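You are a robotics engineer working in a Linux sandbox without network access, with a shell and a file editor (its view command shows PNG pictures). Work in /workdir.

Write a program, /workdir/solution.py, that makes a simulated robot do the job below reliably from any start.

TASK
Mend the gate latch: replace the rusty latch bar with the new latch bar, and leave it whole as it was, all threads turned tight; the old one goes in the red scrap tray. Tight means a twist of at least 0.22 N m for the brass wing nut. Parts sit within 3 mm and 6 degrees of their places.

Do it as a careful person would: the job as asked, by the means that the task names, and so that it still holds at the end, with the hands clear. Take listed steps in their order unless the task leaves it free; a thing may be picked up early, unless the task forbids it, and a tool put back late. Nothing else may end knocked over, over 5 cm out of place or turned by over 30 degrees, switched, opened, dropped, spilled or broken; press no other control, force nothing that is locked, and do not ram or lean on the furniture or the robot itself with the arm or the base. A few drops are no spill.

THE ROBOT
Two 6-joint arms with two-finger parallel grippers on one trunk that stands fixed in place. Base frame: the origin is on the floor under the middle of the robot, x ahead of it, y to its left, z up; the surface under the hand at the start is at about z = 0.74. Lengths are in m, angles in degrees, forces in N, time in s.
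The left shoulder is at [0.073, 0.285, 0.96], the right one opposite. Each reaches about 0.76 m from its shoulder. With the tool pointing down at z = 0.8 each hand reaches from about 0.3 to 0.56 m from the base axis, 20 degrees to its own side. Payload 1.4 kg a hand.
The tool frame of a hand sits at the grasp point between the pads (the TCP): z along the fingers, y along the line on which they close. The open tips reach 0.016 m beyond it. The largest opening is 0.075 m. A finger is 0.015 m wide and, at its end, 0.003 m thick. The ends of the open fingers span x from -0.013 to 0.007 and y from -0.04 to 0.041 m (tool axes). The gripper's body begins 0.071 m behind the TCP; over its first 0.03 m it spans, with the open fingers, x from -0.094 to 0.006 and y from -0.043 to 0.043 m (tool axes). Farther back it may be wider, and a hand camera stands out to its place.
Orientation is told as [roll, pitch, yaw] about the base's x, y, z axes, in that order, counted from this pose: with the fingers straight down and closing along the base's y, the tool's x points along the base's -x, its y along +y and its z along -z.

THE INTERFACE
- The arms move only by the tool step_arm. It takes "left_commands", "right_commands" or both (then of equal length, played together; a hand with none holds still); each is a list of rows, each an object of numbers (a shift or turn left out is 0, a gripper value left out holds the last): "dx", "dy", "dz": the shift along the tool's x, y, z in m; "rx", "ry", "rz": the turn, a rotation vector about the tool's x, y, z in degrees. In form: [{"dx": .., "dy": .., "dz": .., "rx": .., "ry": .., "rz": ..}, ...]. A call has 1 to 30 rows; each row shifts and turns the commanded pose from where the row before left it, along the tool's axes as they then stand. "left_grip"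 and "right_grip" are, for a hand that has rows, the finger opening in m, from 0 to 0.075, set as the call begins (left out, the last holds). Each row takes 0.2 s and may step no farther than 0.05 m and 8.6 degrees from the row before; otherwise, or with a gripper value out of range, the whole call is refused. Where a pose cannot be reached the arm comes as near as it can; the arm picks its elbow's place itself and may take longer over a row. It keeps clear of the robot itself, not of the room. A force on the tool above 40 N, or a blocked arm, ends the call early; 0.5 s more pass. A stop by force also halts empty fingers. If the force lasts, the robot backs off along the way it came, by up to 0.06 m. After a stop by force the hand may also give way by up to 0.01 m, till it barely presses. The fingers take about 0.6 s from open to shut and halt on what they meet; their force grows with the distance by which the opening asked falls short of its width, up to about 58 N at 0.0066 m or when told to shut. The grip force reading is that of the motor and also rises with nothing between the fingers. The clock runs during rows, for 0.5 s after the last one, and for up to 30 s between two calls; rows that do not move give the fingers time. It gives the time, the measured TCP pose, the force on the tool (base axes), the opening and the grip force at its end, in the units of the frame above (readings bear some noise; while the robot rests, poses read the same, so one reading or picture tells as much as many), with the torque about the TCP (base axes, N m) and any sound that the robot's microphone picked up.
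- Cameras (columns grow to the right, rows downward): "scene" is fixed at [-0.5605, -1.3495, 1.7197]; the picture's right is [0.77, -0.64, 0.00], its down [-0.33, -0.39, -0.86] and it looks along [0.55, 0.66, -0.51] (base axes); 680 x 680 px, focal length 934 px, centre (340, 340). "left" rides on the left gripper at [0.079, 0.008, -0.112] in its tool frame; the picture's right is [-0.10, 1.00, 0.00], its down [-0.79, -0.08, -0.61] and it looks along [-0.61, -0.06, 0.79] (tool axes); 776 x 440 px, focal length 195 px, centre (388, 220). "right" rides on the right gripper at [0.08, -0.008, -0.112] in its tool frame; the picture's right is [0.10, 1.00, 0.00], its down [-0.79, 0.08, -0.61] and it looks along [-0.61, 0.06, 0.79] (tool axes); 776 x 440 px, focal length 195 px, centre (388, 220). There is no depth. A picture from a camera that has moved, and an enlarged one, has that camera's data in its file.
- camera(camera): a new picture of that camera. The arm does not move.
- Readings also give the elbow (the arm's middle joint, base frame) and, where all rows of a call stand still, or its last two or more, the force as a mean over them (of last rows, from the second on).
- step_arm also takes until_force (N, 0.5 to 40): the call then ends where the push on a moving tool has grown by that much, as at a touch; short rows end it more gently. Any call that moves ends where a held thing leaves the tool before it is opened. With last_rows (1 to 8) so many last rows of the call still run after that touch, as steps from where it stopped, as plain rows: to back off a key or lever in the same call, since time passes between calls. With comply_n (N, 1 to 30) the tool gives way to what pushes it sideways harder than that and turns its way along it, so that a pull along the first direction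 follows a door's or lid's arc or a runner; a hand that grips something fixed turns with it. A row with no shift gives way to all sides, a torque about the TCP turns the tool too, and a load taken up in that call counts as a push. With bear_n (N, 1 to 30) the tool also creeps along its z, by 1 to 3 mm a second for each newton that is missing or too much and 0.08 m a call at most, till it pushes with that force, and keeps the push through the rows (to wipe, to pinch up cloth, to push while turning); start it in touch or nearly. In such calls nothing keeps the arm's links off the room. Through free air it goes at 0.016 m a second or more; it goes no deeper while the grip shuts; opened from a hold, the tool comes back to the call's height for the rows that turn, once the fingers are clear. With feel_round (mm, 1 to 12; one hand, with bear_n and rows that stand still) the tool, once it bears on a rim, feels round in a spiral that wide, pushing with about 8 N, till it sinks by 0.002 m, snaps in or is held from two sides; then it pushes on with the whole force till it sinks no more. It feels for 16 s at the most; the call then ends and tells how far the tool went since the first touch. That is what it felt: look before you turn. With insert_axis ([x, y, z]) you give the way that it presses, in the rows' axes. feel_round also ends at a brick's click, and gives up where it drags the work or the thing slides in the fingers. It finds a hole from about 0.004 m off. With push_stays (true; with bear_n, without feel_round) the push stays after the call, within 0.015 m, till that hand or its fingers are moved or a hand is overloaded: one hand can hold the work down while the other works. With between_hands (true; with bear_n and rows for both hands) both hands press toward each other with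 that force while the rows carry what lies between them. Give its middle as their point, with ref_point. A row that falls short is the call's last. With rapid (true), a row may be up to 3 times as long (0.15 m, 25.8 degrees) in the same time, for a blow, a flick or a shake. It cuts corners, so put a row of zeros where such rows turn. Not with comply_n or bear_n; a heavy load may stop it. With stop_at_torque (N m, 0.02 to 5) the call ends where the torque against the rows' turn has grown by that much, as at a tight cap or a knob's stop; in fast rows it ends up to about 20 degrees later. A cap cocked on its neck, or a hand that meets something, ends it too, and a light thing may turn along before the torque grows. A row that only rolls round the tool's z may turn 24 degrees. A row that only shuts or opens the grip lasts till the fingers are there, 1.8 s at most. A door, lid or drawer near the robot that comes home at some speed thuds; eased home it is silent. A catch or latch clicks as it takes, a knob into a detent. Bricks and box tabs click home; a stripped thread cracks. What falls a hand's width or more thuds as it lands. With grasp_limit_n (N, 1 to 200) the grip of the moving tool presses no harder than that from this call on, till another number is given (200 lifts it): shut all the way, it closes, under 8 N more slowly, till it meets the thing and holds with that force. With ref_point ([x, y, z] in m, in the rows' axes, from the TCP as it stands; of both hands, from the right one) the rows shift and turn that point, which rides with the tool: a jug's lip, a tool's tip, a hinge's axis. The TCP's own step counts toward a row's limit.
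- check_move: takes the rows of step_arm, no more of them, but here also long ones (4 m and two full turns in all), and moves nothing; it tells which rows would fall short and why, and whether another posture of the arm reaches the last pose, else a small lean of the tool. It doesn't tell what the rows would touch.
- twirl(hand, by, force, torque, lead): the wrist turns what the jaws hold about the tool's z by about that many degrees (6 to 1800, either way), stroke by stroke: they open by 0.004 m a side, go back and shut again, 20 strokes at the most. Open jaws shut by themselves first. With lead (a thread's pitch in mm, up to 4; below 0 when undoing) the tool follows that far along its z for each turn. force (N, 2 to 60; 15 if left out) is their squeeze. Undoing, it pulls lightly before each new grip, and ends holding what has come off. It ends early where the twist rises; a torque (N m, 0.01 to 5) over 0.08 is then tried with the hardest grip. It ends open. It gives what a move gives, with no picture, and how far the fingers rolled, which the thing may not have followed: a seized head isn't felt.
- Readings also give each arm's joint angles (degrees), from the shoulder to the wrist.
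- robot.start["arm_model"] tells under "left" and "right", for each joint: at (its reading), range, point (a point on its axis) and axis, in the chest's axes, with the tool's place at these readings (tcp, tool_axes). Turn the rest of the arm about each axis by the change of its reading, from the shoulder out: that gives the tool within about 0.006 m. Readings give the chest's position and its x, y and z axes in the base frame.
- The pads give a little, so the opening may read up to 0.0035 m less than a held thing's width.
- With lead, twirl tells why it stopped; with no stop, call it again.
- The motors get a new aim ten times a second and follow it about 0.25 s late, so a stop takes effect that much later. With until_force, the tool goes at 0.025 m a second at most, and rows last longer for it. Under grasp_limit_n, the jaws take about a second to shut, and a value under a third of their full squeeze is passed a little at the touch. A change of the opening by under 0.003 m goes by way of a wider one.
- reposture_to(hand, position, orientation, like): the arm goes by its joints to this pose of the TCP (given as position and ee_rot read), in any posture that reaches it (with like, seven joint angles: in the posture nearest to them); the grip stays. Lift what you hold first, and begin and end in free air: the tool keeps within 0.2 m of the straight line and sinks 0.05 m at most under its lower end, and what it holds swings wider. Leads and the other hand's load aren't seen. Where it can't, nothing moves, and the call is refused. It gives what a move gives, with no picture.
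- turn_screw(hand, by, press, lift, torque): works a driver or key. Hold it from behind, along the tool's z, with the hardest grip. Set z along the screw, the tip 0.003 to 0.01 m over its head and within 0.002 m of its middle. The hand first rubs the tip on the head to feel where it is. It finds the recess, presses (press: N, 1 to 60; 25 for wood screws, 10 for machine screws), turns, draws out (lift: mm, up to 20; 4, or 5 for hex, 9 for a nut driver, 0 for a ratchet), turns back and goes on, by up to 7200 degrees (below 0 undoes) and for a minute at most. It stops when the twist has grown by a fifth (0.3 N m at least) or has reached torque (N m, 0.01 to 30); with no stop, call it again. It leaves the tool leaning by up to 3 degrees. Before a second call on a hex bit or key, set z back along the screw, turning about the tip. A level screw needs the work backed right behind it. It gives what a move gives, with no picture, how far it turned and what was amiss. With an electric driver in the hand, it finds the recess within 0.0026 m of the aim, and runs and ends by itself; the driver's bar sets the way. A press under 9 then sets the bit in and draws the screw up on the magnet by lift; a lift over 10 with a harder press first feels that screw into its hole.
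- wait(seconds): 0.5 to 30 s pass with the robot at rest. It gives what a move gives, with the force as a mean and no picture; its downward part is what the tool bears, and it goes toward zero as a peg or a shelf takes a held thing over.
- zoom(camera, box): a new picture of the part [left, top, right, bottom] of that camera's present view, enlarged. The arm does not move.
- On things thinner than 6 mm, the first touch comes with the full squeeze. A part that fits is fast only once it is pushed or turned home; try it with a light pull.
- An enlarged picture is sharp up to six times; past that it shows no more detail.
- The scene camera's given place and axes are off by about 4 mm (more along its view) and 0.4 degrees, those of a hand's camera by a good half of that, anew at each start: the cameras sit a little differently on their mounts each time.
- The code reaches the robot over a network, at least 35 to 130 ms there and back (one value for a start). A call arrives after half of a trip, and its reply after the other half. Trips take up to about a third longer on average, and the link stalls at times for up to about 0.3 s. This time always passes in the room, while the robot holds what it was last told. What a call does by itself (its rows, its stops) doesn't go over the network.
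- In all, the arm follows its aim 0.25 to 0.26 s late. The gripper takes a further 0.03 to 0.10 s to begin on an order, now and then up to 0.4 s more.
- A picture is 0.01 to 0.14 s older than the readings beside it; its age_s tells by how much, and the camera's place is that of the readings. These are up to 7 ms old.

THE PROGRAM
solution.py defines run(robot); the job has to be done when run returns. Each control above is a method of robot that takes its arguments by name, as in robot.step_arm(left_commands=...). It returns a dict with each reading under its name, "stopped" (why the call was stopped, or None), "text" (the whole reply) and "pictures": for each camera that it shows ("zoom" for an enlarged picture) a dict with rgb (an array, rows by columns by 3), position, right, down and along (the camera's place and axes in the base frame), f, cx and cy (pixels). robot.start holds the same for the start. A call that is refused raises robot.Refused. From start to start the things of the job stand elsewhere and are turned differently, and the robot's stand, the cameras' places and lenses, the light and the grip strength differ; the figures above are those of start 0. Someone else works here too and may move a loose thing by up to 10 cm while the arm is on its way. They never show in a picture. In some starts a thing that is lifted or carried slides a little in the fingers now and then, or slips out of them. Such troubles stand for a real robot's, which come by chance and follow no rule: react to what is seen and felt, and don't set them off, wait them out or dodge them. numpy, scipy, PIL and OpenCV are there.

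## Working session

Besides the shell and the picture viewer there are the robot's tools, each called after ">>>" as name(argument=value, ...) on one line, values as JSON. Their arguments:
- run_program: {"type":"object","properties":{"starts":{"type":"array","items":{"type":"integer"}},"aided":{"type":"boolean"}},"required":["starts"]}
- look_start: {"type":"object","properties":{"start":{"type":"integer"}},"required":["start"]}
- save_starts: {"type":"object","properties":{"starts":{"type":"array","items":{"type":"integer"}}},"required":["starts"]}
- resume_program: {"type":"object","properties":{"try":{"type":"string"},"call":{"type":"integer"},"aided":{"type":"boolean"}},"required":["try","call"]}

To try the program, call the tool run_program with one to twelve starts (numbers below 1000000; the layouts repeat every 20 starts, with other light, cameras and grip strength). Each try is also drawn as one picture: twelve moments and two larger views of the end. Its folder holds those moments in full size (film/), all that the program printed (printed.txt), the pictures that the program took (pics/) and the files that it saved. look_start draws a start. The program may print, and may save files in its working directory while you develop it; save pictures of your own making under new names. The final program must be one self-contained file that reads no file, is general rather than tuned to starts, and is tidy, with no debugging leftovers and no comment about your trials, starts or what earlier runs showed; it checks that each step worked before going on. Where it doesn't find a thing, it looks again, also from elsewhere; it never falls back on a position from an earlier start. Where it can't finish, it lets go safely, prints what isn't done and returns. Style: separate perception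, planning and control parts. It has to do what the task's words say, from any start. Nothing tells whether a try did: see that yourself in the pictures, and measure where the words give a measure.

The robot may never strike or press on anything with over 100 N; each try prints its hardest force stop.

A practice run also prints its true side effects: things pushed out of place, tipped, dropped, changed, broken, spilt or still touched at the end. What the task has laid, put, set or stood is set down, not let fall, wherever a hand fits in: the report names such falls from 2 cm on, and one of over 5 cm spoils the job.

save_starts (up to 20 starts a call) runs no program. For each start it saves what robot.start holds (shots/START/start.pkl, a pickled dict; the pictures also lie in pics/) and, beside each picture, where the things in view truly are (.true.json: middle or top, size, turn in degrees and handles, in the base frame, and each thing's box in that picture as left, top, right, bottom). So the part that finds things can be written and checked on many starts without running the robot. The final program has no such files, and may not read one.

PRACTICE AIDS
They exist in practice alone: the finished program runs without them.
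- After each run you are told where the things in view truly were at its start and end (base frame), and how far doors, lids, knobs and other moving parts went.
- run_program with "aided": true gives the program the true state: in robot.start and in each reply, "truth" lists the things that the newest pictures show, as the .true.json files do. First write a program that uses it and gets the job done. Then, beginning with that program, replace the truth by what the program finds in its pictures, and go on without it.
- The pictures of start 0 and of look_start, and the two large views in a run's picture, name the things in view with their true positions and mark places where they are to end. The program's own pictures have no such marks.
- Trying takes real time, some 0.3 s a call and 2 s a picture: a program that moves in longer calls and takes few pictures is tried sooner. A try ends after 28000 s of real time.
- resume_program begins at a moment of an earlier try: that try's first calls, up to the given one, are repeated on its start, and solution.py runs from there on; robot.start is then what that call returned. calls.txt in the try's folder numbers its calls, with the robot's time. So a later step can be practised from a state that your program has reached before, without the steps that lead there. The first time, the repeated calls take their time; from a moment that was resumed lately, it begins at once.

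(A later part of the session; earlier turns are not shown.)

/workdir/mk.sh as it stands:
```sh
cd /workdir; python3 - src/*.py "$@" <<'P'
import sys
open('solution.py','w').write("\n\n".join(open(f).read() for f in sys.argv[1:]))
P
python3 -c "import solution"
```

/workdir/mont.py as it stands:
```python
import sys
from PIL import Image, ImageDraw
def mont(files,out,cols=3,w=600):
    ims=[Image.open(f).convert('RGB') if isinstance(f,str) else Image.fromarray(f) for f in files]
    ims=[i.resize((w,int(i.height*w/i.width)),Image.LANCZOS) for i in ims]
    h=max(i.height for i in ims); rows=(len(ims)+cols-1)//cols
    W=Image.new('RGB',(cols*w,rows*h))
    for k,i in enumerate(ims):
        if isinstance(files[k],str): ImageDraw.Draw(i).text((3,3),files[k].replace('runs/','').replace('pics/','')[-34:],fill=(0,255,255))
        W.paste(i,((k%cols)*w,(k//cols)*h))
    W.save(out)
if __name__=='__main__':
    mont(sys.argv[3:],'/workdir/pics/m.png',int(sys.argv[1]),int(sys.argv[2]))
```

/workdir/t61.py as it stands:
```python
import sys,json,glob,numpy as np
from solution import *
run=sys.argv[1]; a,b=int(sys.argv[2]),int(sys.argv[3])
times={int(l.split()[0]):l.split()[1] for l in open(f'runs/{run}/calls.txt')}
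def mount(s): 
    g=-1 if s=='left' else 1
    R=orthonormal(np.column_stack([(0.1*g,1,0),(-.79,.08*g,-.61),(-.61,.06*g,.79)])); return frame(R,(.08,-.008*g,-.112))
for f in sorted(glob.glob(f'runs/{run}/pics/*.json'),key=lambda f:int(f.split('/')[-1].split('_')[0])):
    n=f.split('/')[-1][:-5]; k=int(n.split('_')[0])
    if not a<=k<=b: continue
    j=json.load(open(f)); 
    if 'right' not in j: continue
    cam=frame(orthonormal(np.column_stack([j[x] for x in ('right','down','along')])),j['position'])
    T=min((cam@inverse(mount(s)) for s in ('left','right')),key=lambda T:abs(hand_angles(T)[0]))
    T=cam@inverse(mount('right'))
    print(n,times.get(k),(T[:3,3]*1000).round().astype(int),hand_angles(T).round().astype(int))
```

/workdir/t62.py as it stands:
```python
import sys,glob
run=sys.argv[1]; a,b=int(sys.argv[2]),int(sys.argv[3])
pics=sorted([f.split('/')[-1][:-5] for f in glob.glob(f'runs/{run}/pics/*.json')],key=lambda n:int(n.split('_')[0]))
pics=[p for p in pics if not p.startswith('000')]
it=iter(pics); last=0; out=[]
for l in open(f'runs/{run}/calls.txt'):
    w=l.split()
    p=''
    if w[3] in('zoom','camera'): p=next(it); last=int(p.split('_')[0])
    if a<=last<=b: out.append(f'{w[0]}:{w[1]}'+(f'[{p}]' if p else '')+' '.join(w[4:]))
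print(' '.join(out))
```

View /workdir/pics/m.png

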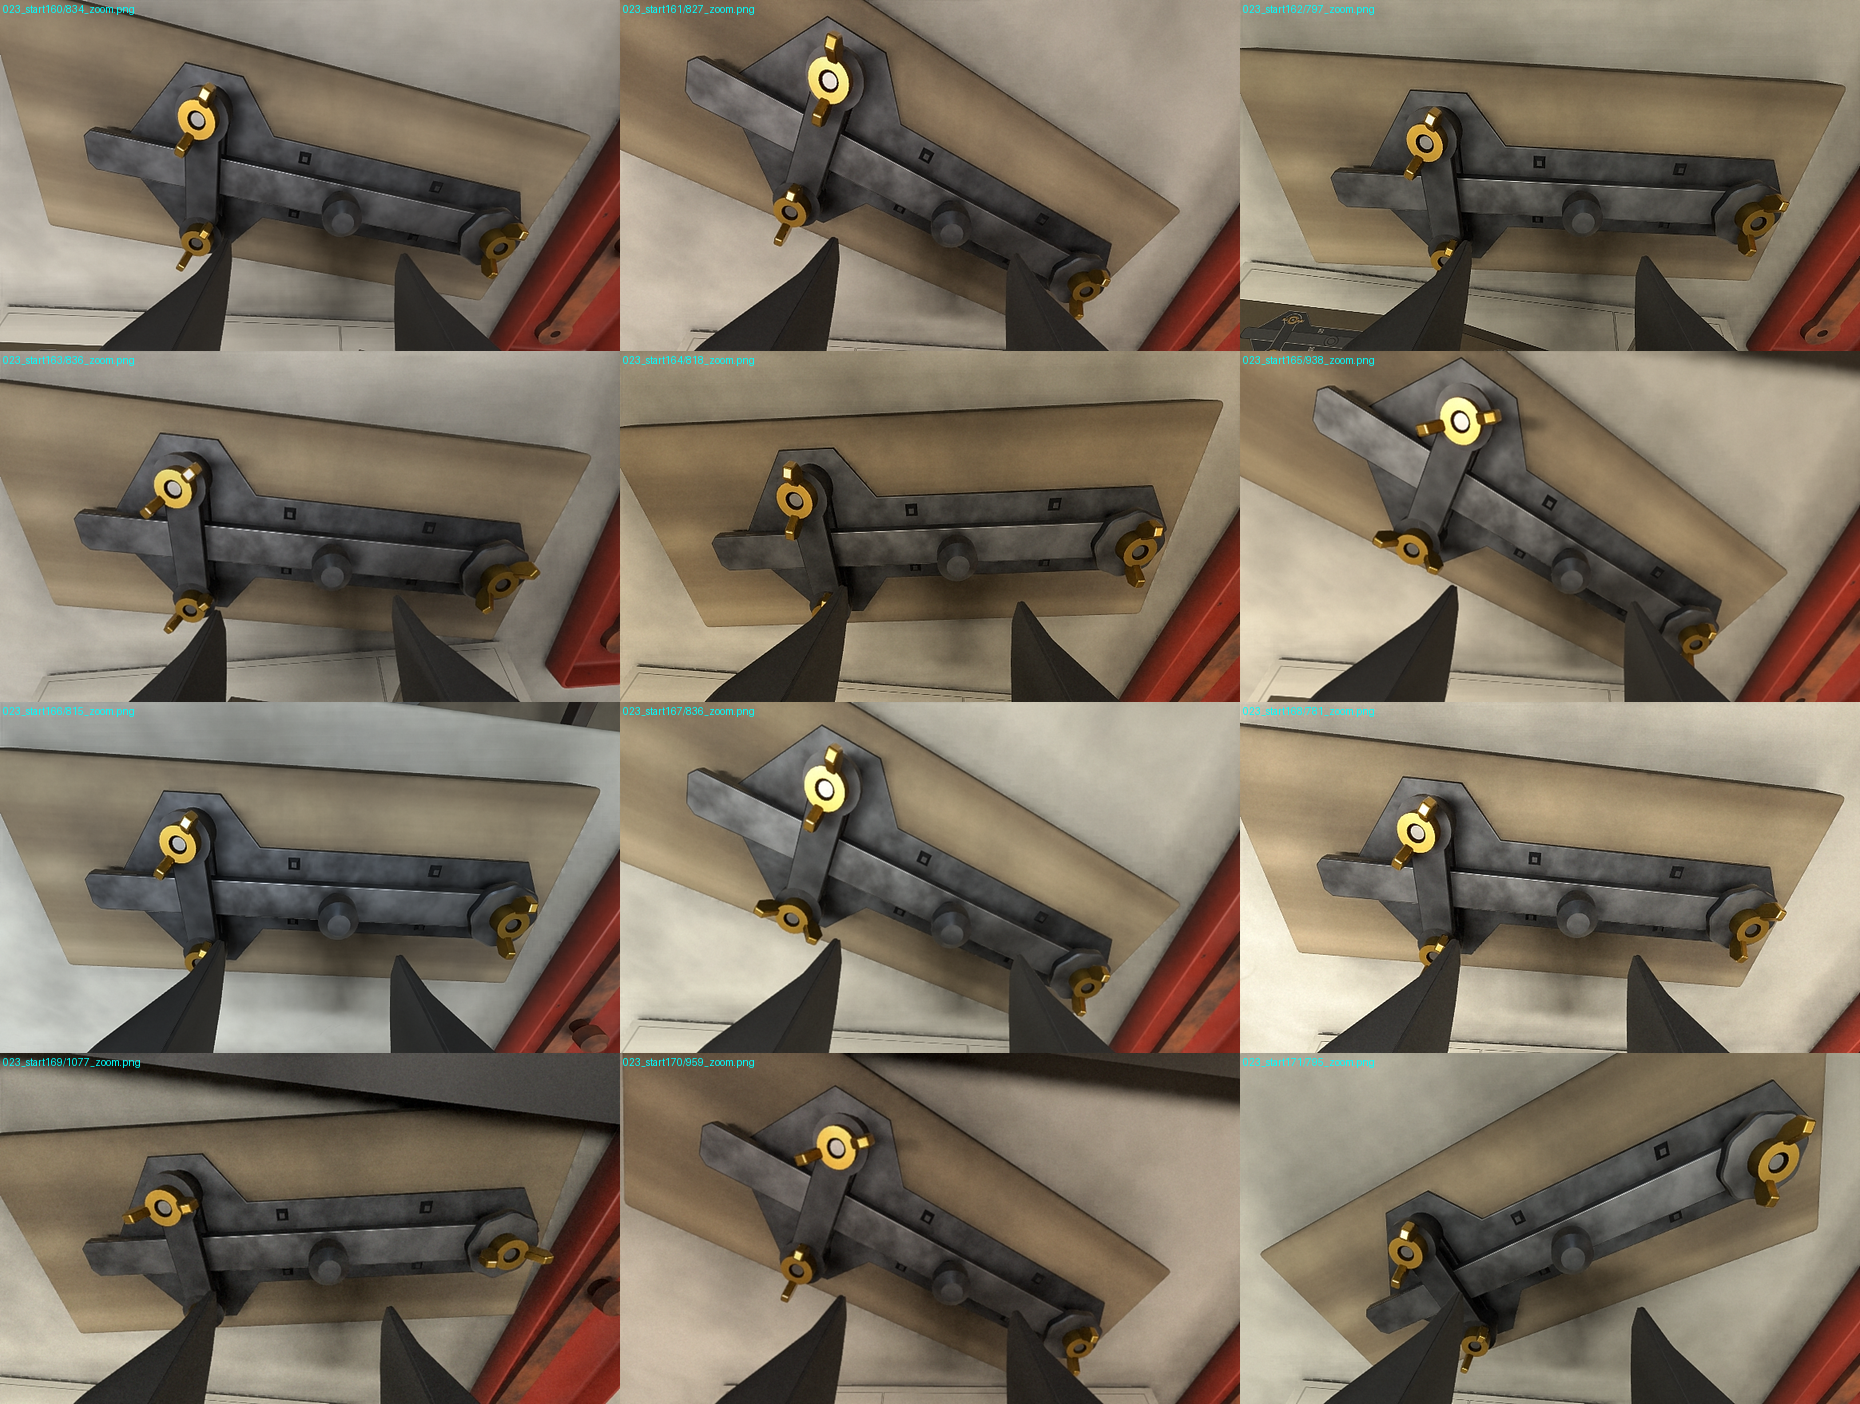

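>>> run_program(starts=[172,173,174,175,176,177,178,179,189,190,194,196])

```text
start 172: the program ran to its end; ended at 1309 s after 931 calls; force stops 0; side effects: none; picture: runs/024_start172/film.png
truly, at the start (base frame, m): latch board middle [0.251, -0.141, 0.772], turned -63.0 degrees; new latch bar middle [0.255, -0.462, 0.758], turned -64.0 degrees; iron rosette middle [0.195, -0.029, 0.789], turned -63.0 degrees; guide strap middle [0.276, -0.19, 0.79], turned 27.0 degrees; brass wing nut middle [0.195, -0.029, 0.803], turned -63.0 degrees; brass wing nut middle [0.245, -0.205, 0.805], turned -63.0 degrees; brass wing nut middle [0.306, -0.175, 0.805], turned -63.0 degrees; rusty latch bar middle [0.247, -0.132, 0.795], turned -63.0 degrees; red scrap tray top [0.29, 0.115, 0.744], turned -90.0 degrees; gate latch leaflet middle [0.466, -0.181, 0.888], turned -92.0 degrees; red scrap tray middle [0.29, 0.115, 0.755], turned -90.0 degrees; beeswax candle middle [0.185, 0.364, 0.783], turned -90.0 degrees; beeswax candle middle [0.185, 0.412, 0.783], turned -90.0 degrees
truly, at the end (base frame, m): latch board middle [0.268, -0.14, 0.772], turned -65.0 degrees; new latch bar middle [0.262, -0.13, 0.795], turned -66.0 degrees; iron rosette middle [0.215, -0.026, 0.789], turned -66.0 degrees; guide strap middle [0.29, -0.19, 0.79], turned 24.0 degrees; brass wing nut middle [0.26, -0.204, 0.805], turned -116.0 degrees; brass wing nut middle [0.321, -0.175, 0.805], turned -28.0 degrees; rusty latch bar middle [0.296, 0.116, 0.762], turned 0.0 degrees; red scrap tray top [0.29, 0.115, 0.744], turned -90.0 degrees; beeswax candle middle [0.185, 0.364, 0.783], turned -90.0 degrees; beeswax candle middle [0.185, 0.412, 0.783], turned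 -90.0 degrees; beeswax candle middle [0.185, 0.46, 0.783], turned -90.0 degrees; beeswax candle middle [0.185, 0.508, 0.783], turned -90.0 degrees; red scrap tray middle [0.29, 0.115, 0.755], turned -90.0 degrees; beeswax candle middle [0.185, 0.556, 0.783], turned -90.0 degrees; gate latch leaflet middle [0.466, -0.181, 0.888], turned -92.0 degrees; candlestick leaflet middle [0.379, 0.705, 0.873], turned -90.0 degrees
Setback: the pivot wing nut is not as it was left.
The pivot wing nut took a twist of 0.42 N m.
The near wing nut took a twist of 0.40 N m.
The far wing nut took a twist of 0.47 N m.
The gate latch is mended.

start 173: the program ran to its end; ended at 1134 s after 770 calls; force stops 0; side effects: none; picture: runs/024_start173/film.png
truly, at the start (base frame, m): latch board middle [0.43, -0.139, 0.772], turned -92.0 degrees; new latch bar middle [0.404, -0.409, 0.758], turned 0.0 degrees; iron rosette middle [0.435, -0.014, 0.789], turned -92.0 degrees; guide strap middle [0.428, -0.194, 0.79], turned -2.0 degrees; brass wing nut middle [0.435, -0.014, 0.803], turned -92.0 degrees; brass wing nut middle [0.394, -0.193, 0.805], turned -92.0 degrees; brass wing nut middle [0.462, -0.195, 0.805], turned -92.0 degrees; rusty latch bar middle [0.431, -0.129, 0.795], turned -92.0 degrees; red scrap tray top [0.44, 0.165, 0.744], turned -90.0 degrees; red scrap tray middle [0.44, 0.165, 0.755], turned -90.0 degrees; gate latch leaflet middle [0.619, -0.127, 0.888], turned -94.0 degrees; beeswax candle middle [0.335, 0.414, 0.783], turned -90.0 degrees; beeswax candle middle [0.335, 0.462, 0.783], turned -90.0 degrees; brass spacer middle [0.205, 0.45, 0.757], turned -90.0 degrees
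truly, at the end (base frame, m): latch board middle [0.428, -0.139, 0.772], turned -92.0 degrees; new latch bar middle [0.43, -0.129, 0.795], turned -91.0 degrees; iron rosette middle [0.432, -0.015, 0.789], turned -91.0 degrees; guide strap middle [0.428, -0.194, 0.79], turned -1.0 degrees; brass wing nut middle [0.432, -0.014, 0.803], turned -6.0 degrees; brass wing nut middle [0.393, -0.193, 0.805], turned -27.0 degrees; brass wing nut middle [0.461, -0.195, 0.805], turned -45.0 degrees; rusty latch bar middle [0.438, 0.165, 0.762], turned 0.0 degrees; red scrap tray top [0.44, 0.165, 0.744], turned -90.0 degrees; beeswax candle middle [0.335, 0.414, 0.783], turned -90.0 degrees; beeswax candle middle [0.335, 0.462, 0.783], turned -90.0 degrees; brass spacer middle [0.205, 0.45, 0.757], turned -90.0 degrees; beeswax candle middle [0.335, 0.51, 0.783], turned -90.0 degrees; brass candle cup middle [0.128, 0.45, 0.757], turned -90.0 degrees; iron ball middle [0.205, 0.535, 0.76], turned -90.0 degrees; brass candle cup middle [0.06, 0.415, 0.757], turned -90.0 degrees
The pivot wing nut took a twist of 0.42 N m.
The near wing nut took a twist of 0.44 N m.
The far wing nut took a twist of 0.39 N m.
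The gate latch is mended.

start 174: the program ran to its end; ended at 1109 s after 748 calls; force stops 0; side effects: none; picture: runs/024_start174/film.png
truly, at the start (base frame, m): latch board middle [0.383, -0.186, 0.772], turned -92.0 degrees; new latch bar middle [0.476, -0.507, 0.758], turned -12.0 degrees; iron rosette middle [0.387, -0.061, 0.789], turned -92.0 degrees; guide strap middle [0.381, -0.241, 0.79], turned -2.0 degrees; brass wing nut middle [0.387, -0.061, 0.803], turned -92.0 degrees; brass wing nut middle [0.347, -0.24, 0.805], turned -92.0 degrees; brass wing nut middle [0.415, -0.242, 0.805], turned -92.0 degrees; rusty latch bar middle [0.383, -0.176, 0.795], turned -92.0 degrees; red scrap tray top [0.39, 0.065, 0.744], turned -90.0 degrees; red scrap tray middle [0.39, 0.065, 0.755], turned -90.0 degrees; gate latch leaflet middle [0.543, -0.224, 0.888], turned -90.0 degrees; beeswax candle middle [0.285, 0.314, 0.783], turned -90.0 degrees; beeswax candle middle [0.285, 0.362, 0.783], turned -90.0 degrees; brass spacer middle [0.155, 0.35, 0.757], turned -90.0 degrees; beeswax candle middle [0.285, 0.41, 0.783], turned -90.0 degrees
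truly, at the end (base frame, m): latch board middle [0.382, -0.187, 0.772], turned -92.0 degrees; new latch bar middle [0.382, -0.176, 0.795], turned -91.0 degrees; iron rosette middle [0.386, -0.062, 0.789], turned -91.0 degrees; guide strap middle [0.382, -0.242, 0.79], turned -1.0 degrees; brass wing nut middle [0.386, -0.062, 0.803], turned -20.0 degrees; brass wing nut middle [0.347, -0.241, 0.805], turned -26.0 degrees; brass wing nut middle [0.415, -0.243, 0.805], turned -26.0 degrees; rusty latch bar middle [0.391, 0.067, 0.762], turned 179.0 degrees; red scrap tray top [0.39, 0.065, 0.744], turned -90.0 degrees; beeswax candle middle [0.285, 0.314, 0.783], turned -90.0 degrees; beeswax candle middle [0.285, 0.362, 0.783], turned -90.0 degrees; beeswax candle middle [0.285, 0.41, 0.783], turned -90.0 degrees; beeswax candle middle [0.285, 0.458, 0.783], turned -90.0 degrees; beeswax candle middle [0.285, 0.506, 0.783], turned -90.0 degrees; red scrap tray middle [0.39, 0.065, 0.755], turned -90.0 degrees; candlestick foot middle [0.19, 0.655, 0.819], turned -90.0 degrees
The pivot wing nut took a twist of 0.52 N m.
The near wing nut took a twist of 0.39 N m.
The far wing nut took a twist of 0.41 N m.
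The gate latch is mended.

start 175: the program ran to its end; ended at 1147 s after 759 calls; force stops 0; side effects: none; picture: runs/024_start175/film.png
truly, at the start (base frame, m): latch board middle [0.271, -0.155, 0.772], turned -108.0 degrees; new latch bar middle [0.309, -0.512, 0.758], turned -25.0 degrees; iron rosette middle [0.309, -0.035, 0.789], turned -108.0 degrees; guide strap middle [0.255, -0.207, 0.79], turned -18.0 degrees; brass wing nut middle [0.309, -0.035, 0.803], turned -108.0 degrees; brass wing nut middle [0.222, -0.197, 0.805], turned -108.0 degrees; brass wing nut middle [0.287, -0.217, 0.805], turned -108.0 degrees; rusty latch bar middle [0.274, -0.145, 0.795], turned -108.0 degrees; red scrap tray top [0.29, 0.115, 0.744], turned -90.0 degrees; gate latch leaflet middle [0.473, -0.198, 0.888], turned -91.0 degrees; red scrap tray middle [0.29, 0.115, 0.755], turned -90.0 degrees; beeswax candle middle [0.185, 0.364, 0.783], turned -90.0 degrees; beeswax candle middle [0.185, 0.412, 0.783], turned -90.0 degrees
truly, at the end (base frame, m): latch board middle [0.271, -0.155, 0.772], turned -108.0 degrees; new latch bar middle [0.274, -0.145, 0.795], turned -108.0 degrees; iron rosette middle [0.309, -0.036, 0.789], turned -108.0 degrees; guide strap middle [0.255, -0.208, 0.79], turned -17.0 degrees; brass wing nut middle [0.308, -0.036, 0.803], turned -7.0 degrees; brass wing nut middle [0.222, -0.198, 0.805], turned 64.0 degrees; brass wing nut middle [0.287, -0.218, 0.805], turned 35.0 degrees; rusty latch bar middle [0.299, 0.116, 0.762], turned -180.0 degrees; red scrap tray top [0.29, 0.115, 0.744], turned -90.0 degrees; beeswax candle middle [0.185, 0.364, 0.783], turned -90.0 degrees; red scrap tray middle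 [0.29, 0.115, 0.755], turned -90.0 degrees; beeswax candle middle [0.185, 0.556, 0.783], turned -90.0 degrees; gate latch leaflet middle [0.473, -0.198, 0.888], turned -91.0 degrees; candlestick leaflet middle [0.379, 0.705, 0.873], turned -90.0 degrees
Setback: the rosette has slipped out of the fingers.
The pivot wing nut took a twist of 0.43 N m.
The near wing nut took a twist of 0.39 N m.
The far wing nut took a twist of 0.55 N m.
The gate latch is mended.

start 176: the program ran to its end; ended at 1281 s after 900 calls; force stops 0; side effects: none; picture: runs/024_start176/film.png
truly, at the start (base frame, m): latch board middle [0.253, -0.139, 0.772], turned -74.0 degrees; new latch bar middle [0.316, -0.45, 0.758], turned -7.0 degrees; iron rosette middle [0.22, -0.019, 0.789], turned -74.0 degrees; guide strap middle [0.268, -0.192, 0.79], turned 16.0 degrees; brass wing nut middle [0.22, -0.019, 0.803], turned -74.0 degrees; brass wing nut middle [0.235, -0.201, 0.805], turned -74.0 degrees; brass wing nut middle [0.301, -0.183, 0.805], turned -74.0 degrees; rusty latch bar middle [0.251, -0.129, 0.795], turned -74.0 degrees; red scrap tray top [0.29, 0.115, 0.744], turned -90.0 degrees; red scrap tray middle [0.29, 0.115, 0.755], turned -90.0 degrees; gate latch leaflet middle [0.475, -0.182, 0.888], turned -92.0 degrees; beeswax candle middle [0.185, 0.364, 0.783], turned -90.0 degrees; beeswax candle middle [0.185, 0.412, 0.783], turned -90.0 degrees
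truly, at the end (base frame, m): latch board middle [0.254, -0.139, 0.772], turned -74.0 degrees; new latch bar middle [0.25, -0.13, 0.795], turned -75.0 degrees; iron rosette middle [0.221, -0.019, 0.789], turned -75.0 degrees; guide strap middle [0.268, -0.192, 0.79], turned 16.0 degrees; brass wing nut middle [0.221, -0.019, 0.803], turned -79.0 degrees; brass wing nut middle [0.236, -0.201, 0.805], turned -124.0 degrees; brass wing nut middle [0.301, -0.183, 0.805], turned -20.0 degrees; rusty latch bar middle [0.3, 0.117, 0.762], turned -180.0 degrees; red scrap tray top [0.29, 0.115, 0.744], turned -90.0 degrees; beeswax candle middle [0.185, 0.364, 0.783], turned -90.0 degrees; red scrap tray middle [0.29, 0.115, 0.755], turned -90.0 degrees; candlestick leaflet middle [0.379, 0.705, 0.873], turned -90.0 degrees; gate latch leaflet middle [0.475, -0.182, 0.888], turned -92.0 degrees
The pivot wing nut took a twist of 0.41 N m.
The near wing nut took a twist of 0.45 N m.
The far wing nut took a twist of 0.45 N m.
The gate latch is mended.

start 177: the program ran to its end; ended at 1130 s after 749 calls; force stops 0; side effects: none; picture: runs/024_start177/film.png
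truly, at the start (base frame, m): latch board middle [0.408, -0.137, 0.772], turned -82.0 degrees; new latch bar middle [0.404, -0.405, 0.758], turned 23.0 degrees; iron rosette middle [0.39, -0.013, 0.789], turned -82.0 degrees; guide strap middle [0.415, -0.192, 0.79], turned 8.0 degrees; brass wing nut middle [0.39, -0.013, 0.803], turned -82.0 degrees; brass wing nut middle [0.382, -0.196, 0.805], turned -82.0 degrees; brass wing nut middle [0.449, -0.187, 0.805], turned -82.0 degrees; rusty latch bar middle [0.406, -0.127, 0.795], turned -82.0 degrees; red scrap tray top [0.44, 0.115, 0.744], turned -90.0 degrees; red scrap tray middle [0.44, 0.115, 0.755], turned -90.0 degrees; beeswax candle middle [0.335, 0.364, 0.783], turned -90.0 degrees; beeswax candle middle [0.335, 0.412, 0.783], turned -90.0 degrees; brass spacer middle [0.205, 0.4, 0.757], turned -90.0 degrees; beeswax candle middle [0.335, 0.46, 0.783], turned -90.0 degrees; beeswax candle middle [0.335, 0.508, 0.783], turned -90.0 degrees; gate latch leaflet middle [0.625, -0.198, 0.888], turned -89.0 degrees
truly, at the end (base frame, m): latch board middle [0.408, -0.137, 0.772], turned -82.0 degrees; new latch bar middle [0.408, -0.127, 0.795], turned -82.0 degrees; iron rosette middle [0.391, -0.014, 0.789], turned -82.0 degrees; guide strap middle [0.416, -0.192, 0.79], turned 8.0 degrees; brass wing nut middle [0.391, -0.013, 0.803], turned -12.0 degrees; brass wing nut middle [0.382, -0.196, 0.805], turned -28.0 degrees; brass wing nut middle [0.449, -0.187, 0.805], turned -26.0 degrees; rusty latch bar middle [0.44, 0.116, 0.762], turned 0.0 degrees; red scrap tray top [0.44, 0.115, 0.744], turned -90.0 degrees; beeswax candle middle [0.335, 0.364, 0.783], turned -90.0 degrees; beeswax candle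 middle [0.335, 0.412, 0.783], turned -90.0 degrees; brass spacer middle [0.205, 0.4, 0.757], turned -90.0 degrees; beeswax candle middle [0.335, 0.46, 0.783], turned -90.0 degrees; brass candle cup middle [0.128, 0.4, 0.757], turned -90.0 degrees; iron ball middle [0.205, 0.485, 0.76], turned -90.0 degrees; beeswax candle middle [0.335, 0.508, 0.783], turned -90.0 degrees
The pivot wing nut took a twist of 0.44 N m.
The near wing nut took a twist of 0.40 N m.
The far wing nut took a twist of 0.51 N m.
The gate latch is mended.

start 178: the program ran to its end; ended at 1094 s after 751 calls; force stops 0; side effects: none; picture: runs/024_start178/film.png
truly, at the start (base frame, m): latch board middle [0.356, -0.249, 0.772], turned -95.0 degrees; new latch bar middle [0.368, -0.482, 0.758], turned -12.0 degrees; iron rosette middle [0.367, -0.125, 0.789], turned -95.0 degrees; guide strap middle [0.351, -0.304, 0.79], turned -5.0 degrees; brass wing nut middle [0.367, -0.125, 0.803], turned -95.0 degrees; brass wing nut middle [0.317, -0.301, 0.805], turned -95.0 degrees; brass wing nut middle [0.385, -0.307, 0.805], turned -95.0 degrees; rusty latch bar middle [0.357, -0.239, 0.795], turned -95.0 degrees; red scrap tray top [0.39, 0.065, 0.744], turned -90.0 degrees; red scrap tray middle [0.39, 0.065, 0.755], turned -90.0 degrees; gate latch leaflet middle [0.574, -0.225, 0.888], turned -90.0 degrees; beeswax candle middle [0.285, 0.314, 0.783], turned -90.0 degrees; beeswax candle middle [0.285, 0.362, 0.783], turned -90.0 degrees
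truly, at the end (base frame, m): latch board middle [0.355, -0.249, 0.772], turned -95.0 degrees; new latch bar middle [0.356, -0.239, 0.795], turned -96.0 degrees; iron rosette middle [0.366, -0.125, 0.789], turned -95.0 degrees; guide strap middle [0.349, -0.304, 0.79], turned -5.0 degrees; brass wing nut middle [0.366, -0.125, 0.803], turned 160.0 degrees; brass wing nut middle [0.316, -0.301, 0.805], turned -25.0 degrees; brass wing nut middle [0.384, -0.307, 0.805], turned -35.0 degrees; rusty latch bar middle [0.391, 0.067, 0.762], turned 179.0 degrees; red scrap tray top [0.39, 0.065, 0.744], turned -90.0 degrees; beeswax candle middle [0.285, 0.314, 0.783], turned -90.0 degrees; red scrap tray middle [0.39, 0.065, 0.755], turned -90.0 degrees; candlestick leaflet middle [0.479, 0.655, 0.873], turned -90.0 degrees
The pivot wing nut took a twist of 0.42 N m.
The near wing nut took a twist of 0.40 N m.
The far wing nut took a twist of 0.49 N m.
The gate latch is mended.

start 179: the program ran to its end; ended at 1093 s after 768 calls; force stops 0; side effects: none; picture: runs/024_start179/film.png
truly, at the start (base frame, m): latch board middle [0.352, -0.045, 0.772], turned -79.0 degrees; new latch bar middle [0.338, -0.357, 0.758], turned -11.0 degrees; iron rosette middle [0.328, 0.077, 0.789], turned -79.0 degrees; guide strap middle [0.363, -0.099, 0.79], turned 11.0 degrees; brass wing nut middle [0.328, 0.077, 0.803], turned -79.0 degrees; brass wing nut middle [0.329, -0.106, 0.805], turned -79.0 degrees; brass wing nut middle [0.396, -0.093, 0.805], turned -79.0 degrees; rusty latch bar middle [0.35, -0.035, 0.795], turned -79.0 degrees; red scrap tray top [0.34, 0.215, 0.744], turned -90.0 degrees; gate latch leaflet middle [0.528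, -0.088, 0.888], turned -89.0 degrees; red scrap tray middle [0.34, 0.215, 0.755], turned -90.0 degrees; beeswax candle middle [0.235, 0.464, 0.783], turned -90.0 degrees; beeswax candle middle [0.235, 0.512, 0.783], turned -90.0 degrees
truly, at the end (base frame, m): latch board middle [0.351, -0.046, 0.772], turned -78.0 degrees; new latch bar middle [0.349, -0.036, 0.795], turned -78.0 degrees; iron rosette middle [0.327, 0.077, 0.789], turned -79.0 degrees; guide strap middle [0.362, -0.1, 0.79], turned 12.0 degrees; brass wing nut middle [0.326, 0.077, 0.803], turned 14.0 degrees; brass wing nut middle [0.329, -0.106, 0.805], turned -16.0 degrees; brass wing nut middle [0.396, -0.093, 0.805], turned -22.0 degrees; rusty latch bar middle [0.339, 0.217, 0.762], turned 0.0 degrees; red scrap tray top [0.34, 0.215, 0.744], turned -90.0 degrees; beeswax candle middle [0.235, 0.464, 0.783], turned -90.0 degrees; red scrap tray middle [0.34, 0.215, 0.755], turned -90.0 degrees; beeswax candle middle [0.235, 0.512, 0.783], turned -90.0 degrees; beeswax candle middle [0.235, 0.56, 0.783], turned -90.0 degrees; beeswax candle middle [0.235, 0.608, 0.783], turned -90.0 degrees; iron ball middle [0.105, 0.585, 0.76], turned -90.0 degrees; beeswax candle middle [0.235, 0.656, 0.783], turned -90.0 degrees
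The pivot wing nut took a twist of 0.40 N m.
The near wing nut took a twist of 0.60 N m.
The far wing nut took a twist of 0.39 N m.
The gate latch is mended.

start 189: the program ran to its end; ended at 1341 s after 960 calls; force stops 0; side effects: none; picture: runs/024_start189/film.png
truly, at the start (base frame, m): latch board middle [0.245, -0.131, 0.772], turned -82.0 degrees; new latch bar middle [0.269, -0.455, 0.758], turned 147.0 degrees; iron rosette middle [0.227, -0.007, 0.789], turned -82.0 degrees; guide strap middle [0.253, -0.185, 0.79], turned 8.0 degrees; brass wing nut middle [0.227, -0.007, 0.803], turned -82.0 degrees; brass wing nut middle [0.219, -0.19, 0.805], turned -82.0 degrees; brass wing nut middle [0.286, -0.18, 0.805], turned -82.0 degrees; rusty latch bar middle [0.243, -0.121, 0.795], turned -82.0 degrees; red scrap tray top [0.29, 0.115, 0.744], turned -90.0 degrees; red scrap tray middle [0.29, 0.115, 0.755], turned -90.0 degrees; gate latch leaflet middle [0.472, -0.197, 0.888], turned -91.0 degrees; beeswax candle middle [0.185, 0.364, 0.783], turned -90.0 degrees; beeswax candle middle [0.185, 0.412, 0.783], turned -90.0 degrees
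truly, at the end (base frame, m): latch board middle [0.244, -0.131, 0.772], turned -82.0 degrees; new latch bar middle [0.243, -0.121, 0.795], turned -82.0 degrees; iron rosette middle [0.226, -0.007, 0.789], turned -82.0 degrees; guide strap middle [0.251, -0.185, 0.79], turned 8.0 degrees; brass wing nut middle [0.226, -0.007, 0.803], turned -81.0 degrees; brass wing nut middle [0.218, -0.19, 0.805], turned -73.0 degrees; brass wing nut middle [0.286, -0.181, 0.805], turned -24.0 degrees; rusty latch bar middle [0.287, 0.113, 0.762], turned -2.0 degrees; red scrap tray top [0.29, 0.115, 0.744], turned -90.0 degrees; beeswax candle middle [0.185, 0.364, 0.783], turned -90.0 degrees; red scrap tray middle [0.29, 0.115, 0.755], turned -90.0 degrees; brass candle cup middle [-0.09, 0.365, 0.757], turned -90.0 degrees; gate latch leaflet middle [0.472, -0.197, 0.888], turned -91.0 degrees; brass candle cup middle [-0.09, 0.435, 0.757], turned -90.0 degrees; candlestick leaflet middle [0.379, 0.705, 0.873], turned -90.0 degrees; brass candle cup middle [-0.09, 0.505, 0.757], turned -90.0 degrees
Setback: the left arm fell short: out of reach.
Setback: the rusty bar has shifted in the fingers.
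The pivot wing nut took a twist of 0.48 N m.
The near wing nut took a twist of 0.48 N m.
The far wing nut took a twist of 0.46 N m.
The gate latch is mended.

start 190: the program ran to its end; ended at 1310 s after 927 calls; force stops 0; side effects: none; picture: runs/024_start190/film.png
truly, at the start (base frame, m): latch board middle [0.241, -0.116, 0.772], turned -112.0 degrees; new latch bar middle [0.314, -0.42, 0.758], turned -37.0 degrees; iron rosette middle [0.287, 0.001, 0.789], turned -112.0 degrees; guide strap middle [0.221, -0.167, 0.79], turned -22.0 degrees; brass wing nut middle [0.287, 0.001, 0.803], turned -112.0 degrees; brass wing nut middle [0.189, -0.154, 0.805], turned -112.0 degrees; brass wing nut middle [0.252, -0.179, 0.805], turned -112.0 degrees; rusty latch bar middle [0.245, -0.106, 0.795], turned -112.0 degrees; red scrap tray top [0.29, 0.215, 0.744], turned -90.0 degrees; gate latch leaflet middle [0.467, -0.081, 0.888], turned -85.0 degrees; red scrap tray middle [0.29, 0.215, 0.755], turned -90.0 degrees
truly, at the end (base frame, m): latch board middle [0.257, -0.116, 0.772], turned -113.0 degrees; new latch bar middle [0.262, -0.107, 0.795], turned -113.0 degrees; iron rosette middle [0.307, -0.001, 0.789], turned -113.0 degrees; guide strap middle [0.235, -0.167, 0.79], turned -23.0 degrees; brass wing nut middle [0.306, -0.002, 0.803], turned 179.0 degrees; brass wing nut middle [0.204, -0.154, 0.805], turned -78.0 degrees; brass wing nut middle [0.267, -0.18, 0.805], turned -22.0 degrees; rusty latch bar middle [0.298, 0.216, 0.762], turned 179.0 degrees; red scrap tray top [0.29, 0.215, 0.744], turned -90.0 degrees; red scrap tray middle [0.29, 0.215, 0.755], turned -90.0 degrees
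The pivot wing nut took a twist of 0.44 N m.
The near wing nut took a twist of 0.50 N m.
The far wing nut took a twist of 0.43 N m.
The gate latch is mended.

start 194: the program ran to its end; ended at 1117 s after 766 calls; force stops 0; side effects: none; picture: runs/024_start194/film.png
truly, at the start (base frame, m): latch board middle [0.383, -0.186, 0.772], turned -92.0 degrees; new latch bar middle [0.476, -0.507, 0.758], turned -12.0 degrees; iron rosette middle [0.387, -0.061, 0.789], turned -92.0 degrees; guide strap middle [0.381, -0.241, 0.79], turned -2.0 degrees; brass wing nut middle [0.387, -0.061, 0.803], turned -92.0 degrees; brass wing nut middle [0.347, -0.24, 0.805], turned -92.0 degrees; brass wing nut middle [0.415, -0.242, 0.805], turned -92.0 degrees; rusty latch bar middle [0.383, -0.176, 0.795], turned -92.0 degrees; red scrap tray top [0.39, 0.065, 0.744], turned -90.0 degrees; red scrap tray middle [0.39, 0.065, 0.755], turned -90.0 degrees; gate latch leaflet middle [0.543, -0.223, 0.888], turned -90.0 degrees; beeswax candle middle [0.285, 0.314, 0.783], turned -90.0 degrees; beeswax candle middle [0.285, 0.362, 0.783], turned -90.0 degrees; brass spacer middle [0.155, 0.35, 0.757], turned -90.0 degrees; beeswax candle middle [0.285, 0.41, 0.783], turned -90.0 degrees
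truly, at the end (base frame, m): latch board middle [0.383, -0.187, 0.772], turned -92.0 degrees; new latch bar middle [0.383, -0.177, 0.795], turned -92.0 degrees; iron rosette middle [0.386, -0.063, 0.789], turned -92.0 degrees; guide strap middle [0.38, -0.242, 0.79], turned -2.0 degrees; brass wing nut middle [0.386, -0.062, 0.803], turned -16.0 degrees; brass wing nut middle [0.347, -0.241, 0.805], turned -29.0 degrees; brass wing nut middle [0.415, -0.243, 0.805], turned -26.0 degrees; rusty latch bar middle [0.392, 0.065, 0.762], turned -180.0 degrees; red scrap tray top [0.39, 0.065, 0.744], turned -90.0 degrees; beeswax candle middle [0.285, 0.314, 0.783], turned -90.0 degrees; beeswax candle middle [0.285, 0.362, 0.783], turned -90.0 degrees; beeswax candle middle [0.285, 0.41, 0.783], turned -90.0 degrees; beeswax candle middle [0.285, 0.458, 0.783], turned -90.0 degrees; beeswax candle middle [0.285, 0.506, 0.783], turned -90.0 degrees; red scrap tray middle [0.39, 0.065, 0.755], turned -90.0 degrees; candlestick leaflet middle [0.478, 0.655, 0.873], turned -90.0 degrees
The pivot wing nut took a twist of 0.39 N m.
The near wing nut took a twist of 0.41 N m.
The far wing nut took a twist of 0.41 N m.
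The gate latch is mended.

start 196: the program ran to its end; ended at 1223 s after 926 calls; force stops 0; side effects: none; picture: runs/024_start196/film.png
truly, at the start (base frame, m): latch board middle [0.253, -0.139, 0.772], turned -74.0 degrees; new latch bar middle [0.316, -0.45, 0.758], turned -7.0 degrees; iron rosette middle [0.22, -0.019, 0.789], turned -74.0 degrees; guide strap middle [0.268, -0.192, 0.79], turned 16.0 degrees; brass wing nut middle [0.22, -0.019, 0.803], turned -74.0 degrees; brass wing nut middle [0.235, -0.201, 0.805], turned -74.0 degrees; brass wing nut middle [0.301, -0.183, 0.805], turned -74.0 degrees; rusty latch bar middle [0.251, -0.129, 0.795], turned -74.0 degrees; red scrap tray top [0.29, 0.115, 0.744], turned -90.0 degrees; gate latch leaflet middle [0.475, -0.182, 0.888], turned -92.0 degrees; red scrap tray middle [0.29, 0.115, 0.755], turned -90.0 degrees; beeswax candle middle [0.185, 0.364, 0.783], turned -90.0 degrees
truly, at the end (base frame, m): latch board middle [0.253, -0.139, 0.772], turned -75.0 degrees; new latch bar middle [0.251, -0.129, 0.795], turned -75.0 degrees; iron rosette middle [0.22, -0.019, 0.789], turned 150.0 degrees; guide strap middle [0.267, -0.192, 0.79], turned 16.0 degrees; brass wing nut middle [0.22, -0.019, 0.803], turned -78.0 degrees; brass wing nut middle [0.235, -0.201, 0.805], turned -28.0 degrees; brass wing nut middle [0.301, -0.183, 0.805], turned -37.0 degrees; rusty latch bar middle [0.296, 0.124, 0.762], turned 0.0 degrees; red scrap tray top [0.29, 0.115, 0.744], turned -90.0 degrees; beeswax candle middle [0.185, 0.364, 0.783], turned -90.0 degrees; beeswax candle middle [0.185, 0.412, 0.783], turned -90.0 degrees; beeswax candle middle [0.185, 0.46,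 0.783], turned -90.0 degrees; beeswax candle middle [0.185, 0.508, 0.783], turned -90.0 degrees; red scrap tray middle [0.29, 0.115, 0.755], turned -90.0 degrees; beeswax candle middle [0.185, 0.556, 0.783], turned -90.0 degrees; gate latch leaflet middle [0.475, -0.182, 0.888], turned -92.0 degrees
Setback: the rosette does not lie where it was put.
The pivot wing nut took a twist of 0.46 N m.
The near wing nut took a twist of 0.47 N m.
The far wing nut took a twist of 0.44 N m.
The gate latch is mended.
```

```bash
cd /workdir && cat > pp.sh <<'E'
python3 t61.py $1 $2 $3 | sed 's/_zoom//g; s/ [0-9.]* \[/ [/; s/ None//; s/\[ */[/g; s/  */ /g' | tr '\n' '|' | fold -w 240; echo
E
sh pp.sh 024_start189 440 540; sh pp.sh 023_start169 470 560; cat dev.py | head -70; cat tr.sh; cat exp6.py
```

```text
441 [232 -12 831] [-3 16 -15]|443 [199 -132 799] [-3 20 30]|449 [201 -133 822] [-4 21 28]|452 [289 63 901] [-2 0 0]|456 [238 -111 845] [-3 1 -16]|458 [235 -109 813] [-2 1 -16]|463 [239 -110 851] [-2 1 -16]|465 [273 114 835] [0 4 67]|467 [27
3 117 790] [0 2 66]|476 [289 113 903] [-2 0 -10]|480 [286 -462 791] [-2 -1 -107]|482 [281 -459 768] [-2 -2 -108]|485 [282 -460 781] [-2 -2 -108]|488 [240 -109 843] [-1 1 24]|490 [240 -110 835] [-2 1 24]|496 [242 -111 829] [-2 1 23]|498 [242
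 -111 823] [-2 1 23]|500 [242 -111 816] [-2 1 23]|502 [242 -111 809] [-2 1 23]|507 [242 -110 839] [-2 1 23]|509 [202 -131 822] [-3 18 30]|511 [200 -132 790] [-3 18 30]|515 [201 -129 800] [-3 18 29]|517 [230 -12 834] [-4 18 -16]|519 [230 -12
 825] [-4 19 -15]|525 [230 -11 818] [-3 19 -14]|527 [230 -13 813] [-3 19 -14]|530 [231 -12 809] [-2 20 -15]|535 [231 -13 836] [-1 22 -14]|538 [266 -276 819] [-2 2 8]|540 [265 -277 786] [-1 2 8]|
470 [197 -130 808] [-3 23 31]|475 [198 -132 820] [0 13 32]|477 [295 67 903] [-2 0 0]|481 [241 -113 847] [-2 1 -14]|483 [239 -111 815] [-2 1 -15]|490 [240 -111 850] [-1 1 -16]|493 [269 111 836] [1 4 68]|495 [269 96 831] [1 4 66]|500 [265 99 
817] [-1 1 68]|502 [269 102 903] [-2 1 -9]|506 [285 -458 796] [-3 -1 -107]|508 [280 -460 768] [-3 -2 -108]|511 [280 -461 779] [-2 -2 -108]|515 [241 -107 843] [-1 1 24]|517 [241 -108 836] [-2 1 23]|524 [242 -107 832] [-2 1 23]|526 [242 -108 
831] [-1 1 23]|528 [240 -109 830] [-1 1 23]|530 [241 -111 830] [-2 1 23]|532 [240 -111 829] [-2 1 23]|534 [240 -109 823] [-2 2 23]|536 [240 -108 817] [-2 2 23]|538 [240 -108 810] [-2 2 24]|543 [240 -109 839] [-2 2 23]|545 [197 -130 822] [-2
 17 32]|548 [197 -130 790] [-2 18 31]|552 [198 -130 798] [-2 18 31]|554 [229 -11 834] [-1 21 -14]|556 [228 -10 825] [-2 21 -15]|560 [227 -10 820] [-1 21 -14]|
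import pickle as _pk, time as _time, traceback as _tb
np.set_printoptions(suppress=True, linewidth=170, precision=1)
U = np.array([1e3] * 3 + [1 / DEG] * 3)
_local = __import__('os').path.exists('mk.sh')
_out = open('/tmp/trace.txt' if _local else 'trace.txt', 'w')
class Spy:
    me = None
    def __init__(s, robot):
        s.r, s.start, s.Refused, s.log, s.n, s.clock, s.pics = robot, robot.start, robot.Refused, [], 0, 0, 0
        Spy.me = s; s.last = robot.start; s.notes = []; s.snaps = []
    def __getattr__(s, name):
        def call(**kw):
            o = getattr(s.r, name)(**kw); s.n += 1; s.last = o; s.pics += name in ('zoom', 'camera')
            s.clock = o.get('clock', s.clock)
            s.log.append((name, kw, {k: v for k, v in o.items() if k != 'pictures'}))
            if name in ('step_arm', 'twirl', 'wait'):
                ex = [l for l in o['text'].split('\n') if l and not l.startswith(('left_', 'right_', 'chest', 'clock', 'left joints', 'right joints'))]
                if ex: say('!!', ex); s.notes.append(f'[{s.n}] !!' + ex[0][:50])
            return o
        return call
def say(*a):
    s = Spy.me
    print(f'[{s.n} {s.clock:.0f}s]' if s else '', *a, file=_out, flush=True)
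def note(*a):
    say(*a)
    if Spy.me: Spy.me.notes.append(f'[{Spy.me.n}] ' + ' '.join(map(str, a)))
def hook(cls, name, after=None, before=None):
    f = getattr(cls, name)
    def g(*a, **k):
        if before: before(*a, **k)
        r = f(*a, **k)
        if after: after(r, *a, **k)
        return r
    setattr(cls, name, g)
TN = {'rusty bar': 'rusty latch bar', 'new bar': 'new latch bar', 'rosette': 'iron rosette', 'strap': 'guide strap', 'scrap tray': 'red scrap tray', 'leaflet': 'gate latch leaflet', 'latch board': 'latch board'}
def terr(sc, th):
    T = Spy.me.last.get('truth') if Spy.me else None
    if not T or th.pose is None: return ''
    c = th.middle
    ts = [t for t in T if t['name'] == TN.get(th.name, 'brass wing nut') and 'centre' in t]
    if not ts: return ''
    t = min(ts, key=lambda t: np.linalg.norm(c - t['centre']))
    return f"err{(c - t['centre']) * 1e3} yaw{wrap(yaw_of(th.pose) - t.get('yaw', 0), 90):.1f} tilt{t.get('tilt')}"
def rel(sc, th):
    if th.pose is None: return None
    p = sc.from_seat(th) if th.seat is not None else th.pose
    return np.r_[p[:3, 3] * 1e3, tilt_of(p), yaw_of(p)]
_last = []
hook(Scene, '_judge', lambda r, *a, **k: _last.append((round(r.support, 2), r.count)))
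def _snap(tag):
    def f(sc, view, th, *a, **k):
        s = Spy.me
        if s: s.snaps.append(dict(tag=tag, n=s.n, pic=s.pics, name=th.name, pose=view.pose, blinds=[b[1] for b in view.blinds], white=view.white, things={t.name: t.pose for t in sc.parts + [sc.board, sc.tray, sc.leaflet]}, args=a, truth=s.last.get('truth')))
    return f
def _m(tag):
    def f(r, sc, view, th, *a, **k):
        say(' ', tag, th.name, round(r, 2) if tag == 'seek' else r, sorted(_last)[::-1][:3], rel(sc, th), terr(sc, th)); _last.clear()
        if Spy.me and Spy.me.snaps: Spy.me.snaps[-1].update(ok=r, after=th.pose)
    return f
for _n in ('measure', 'seek'): hook(Scene, _n, _m(_n), _snap(_n))
_upd = []
hook(Calibration, 'update', lambda r, c, p, fit, *a, **k: _upd.append(f'{fit.support:.2f}/{fit.count}/{r}'))
def _al(r, sc, arm, view):
    say('  align', arm.side, r, _upd, rel(sc, sc.board), terr(sc, sc.board)); _upd.clear()
hook(Scene, 'align', _al)
hook(Arm, '_send', lambda r, a, poses, grip=None, **k: say('   arm', a.side[0], len(poses), 'at', np.r_[a.pose[:3, 3] * 1e3, hand_angles(a.pose)], 'off', difference(a.pose, a.aim) * U, f'o{a.opening * 1e3:.1f}', 'F', a.force, f'T{a.torque[2]:.2f}'))
for _n in ('recover', 'start_thread', 'grab', 'put', 'thread_on', 'press_down', 'let_go', 'lift', 'bring'):
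    hook(Mender, _n, before=lambda s, *a, _n=_n, **k: say('--', _n, *[getattr(x, 'name', getattr(x, 'side', '')) for x in a]))
hook(Mender, 'attempt', before=lambda s, a, t: say('==', a.__name__, t.name))
hook(Mender, 'comes_off', lambda r, *a: say('  comes_off', r))
# tr.sh RUN_START FROM TO [grep-v]
awk -v a=$2 -v b=$3 '{n=substr($1,2)+0} n>=a && n<=b' runs/$1/trace.txt | grep -vE "${4:-^$}" | tr -s ' ' | sed 's/\[ /[/g; s/ \]/]/g'
_run0 = run
def run(robot):
    class R:
        Refused = robot.Refused
        def __getattr__(s, n): return getattr(robot, n)
    r = R(); st = dict(robot.start); st.update(robot.step_arm(left_commands=[{}] * 4, right_commands=[{}] * 4, left_grip=0.075, right_grip=0.075))
    st['pictures'] = {k: robot.camera(camera=k)['pictures'][k] for k in ('left', 'right')}
    st.setdefault('arm_model', {'left': {'at': [26.03, 7.89, 0.0, 85.92, 86.09, 89.51, 26.01], 'range': [[-148.0, 173.0], [-88.0, 118.0], [0.0, 0.0], [2.0, 175.0], [-88.0, 88.0], [2.0, 178.0], [-118.0, 118.0]], 'point': [[0.06, 0.3, -0.0409], [0.078, 0.2912, 0.0], [0.078, 0.2912, 0.0], [0.1105, 0.2753, 0.2615], [0.3338, 0.1663, 0.3051], [0.3694, 0.1489, 0.2311], [0.3338, 0.1659, 0.1958]], 'axis': [[0.0, 0.0, -1.0], [0.4388, 0.8986, 0.0], [0.0, 0.0, 0.0], [0.4388, 0.8986, 0.0], [0.4388, 0.8986, 0.0], [0.8986, -0.4388, 0.0017], [0.0023, 0.0085, 1.0]], 'slides': [False, False, False, False, False, False, False], 'tcp': [0.2895, 0.1648, 0.0649], 'tool_axes': [[-1.0, 0.0004, 0.0023], [0.0004, 1.0, -0.0085], [-0.0023, -0.0085, -1.0]]}, 'right': {'at': [31.44, 16.16, 0.0, 89.37, 74.32, 89.66, 31.28], 'range': [[-148.0, 173.0], [-88.0, 118.0], [0.0, 0.0], [2.0, 175.0], [-88.0, 88.0], [2.0, 178.0], [-118.0, 118.0]], 'point': [[0.06, -0.3, -0.0409], [0.0771, -0.2895, 0.0], [0.0771, -0.2895,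 0.0], [0.1397, -0.2512, 0.2536], [0.3548, -0.1197, 0.2458], [0.3887, -0.099, 0.1719], [0.355, -0.1194, 0.1365]], 'axis': [[0.0, 0.0, 1.0], [-0.5216, 0.8532, 0.0], [0.0, 0.0, 0.0], [-0.5216, 0.8532, 0.0], [-0.5216, 0.8532, 0.0], [-0.8532, -0.5216, -0.0028], [-0.0007, 0.0065, -1.0]], 'slides': [False, False, False, False, False, False, False], 'tcp': [0.3109, -0.1187, 0.0055], 'tool_axes': [[-1.0, -0.0028, 0.0007], [-0.0028, 1.0, 0.0065], [-0.0007, 0.0065, -1.0]]}})
    r.start = st
    _run0(r)
```

```bash
cd /workdir && P=runs/024_start189/pics; Q=runs/023_start169/pics; python3 mont.py 3 620 $P/463_zoom.png $P/465_zoom.png $P/467_zoom.png $Q/490_zoom.png $Q/493_zoom.png $Q/495_zoom.png $Q/500_zoom.png $Q/470_zoom.png $Q/475_zoom.png; sh pp.sh 024_start189 1 441 | tr '|' '\n' | awk 'NR<14 || NR>84' | tr '\n' '|'; python3 t62.py 024_start189 463 476;  python3 t62.py 023_start169 490 502
```

```text
001 [271 27 968] [-1 0 -12]|002 [289 -269 1002] [0 0 0]|003_right [289 -269 1002] [0 0 0]|007_right [282 -152 954] [-3 1 0]|011 [248 -15 920] [-1 0 -12]|014 [284 -9 874] [0 1 50]|016 [227 -39 874] [-1 -1 -70]|019 [253 -13 954] [-1 1 -10]|02|0_left [253 -13 954] [-1 1 -10]|024 [259 -231 919] [-2 1 0]|027 [256 -194 871] [0 3 60]|029 [259 -215 870] [-2 -2 -60]|399 [286 -184 820] [-1 -2 -80]|404 [287 -185 840] [1 2 100]|406 [272 12 802] [-1 0 9]|411 [273 12 819] [-2 -1 9]|414 [253 -189 837] [-2 1 8]|416 [253 -189 804|] [-2 1 8]|421 [253 -190 830] [-2 1 8]|424 [264 -278 795] [-2 2 9]|429 [264 -278 817] [-2 2 8]|431 [228 -11 836] [-2 15 -14]|433 [229 -10 806] [-3 15 -15]|441 [232 -12 831] [-3 16 -15]||417:630.1[463_zoom] 418:636.6 419:636.8[465_zoom] 420:641.8 421:641.9[467_zoom] 422:647.0 423:647.9 424:648.7 425:649.5 426:650.6 427:652.0 428:654.6 429:654.7[476_zoom] 430:660.0 431:661.2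 432:663.7
444:662.1[490_zoom] 445:668.6 446:668.7[493_zoom] 447:675.3 448:675.4[495_zoom] 449:681.4 450:682.3 451:683.6 452:685.0 453:685.2[500_zoom] 454:689.7 455:689.9[502_zoom] 456:695.5 457:696.5 458:698.7
```

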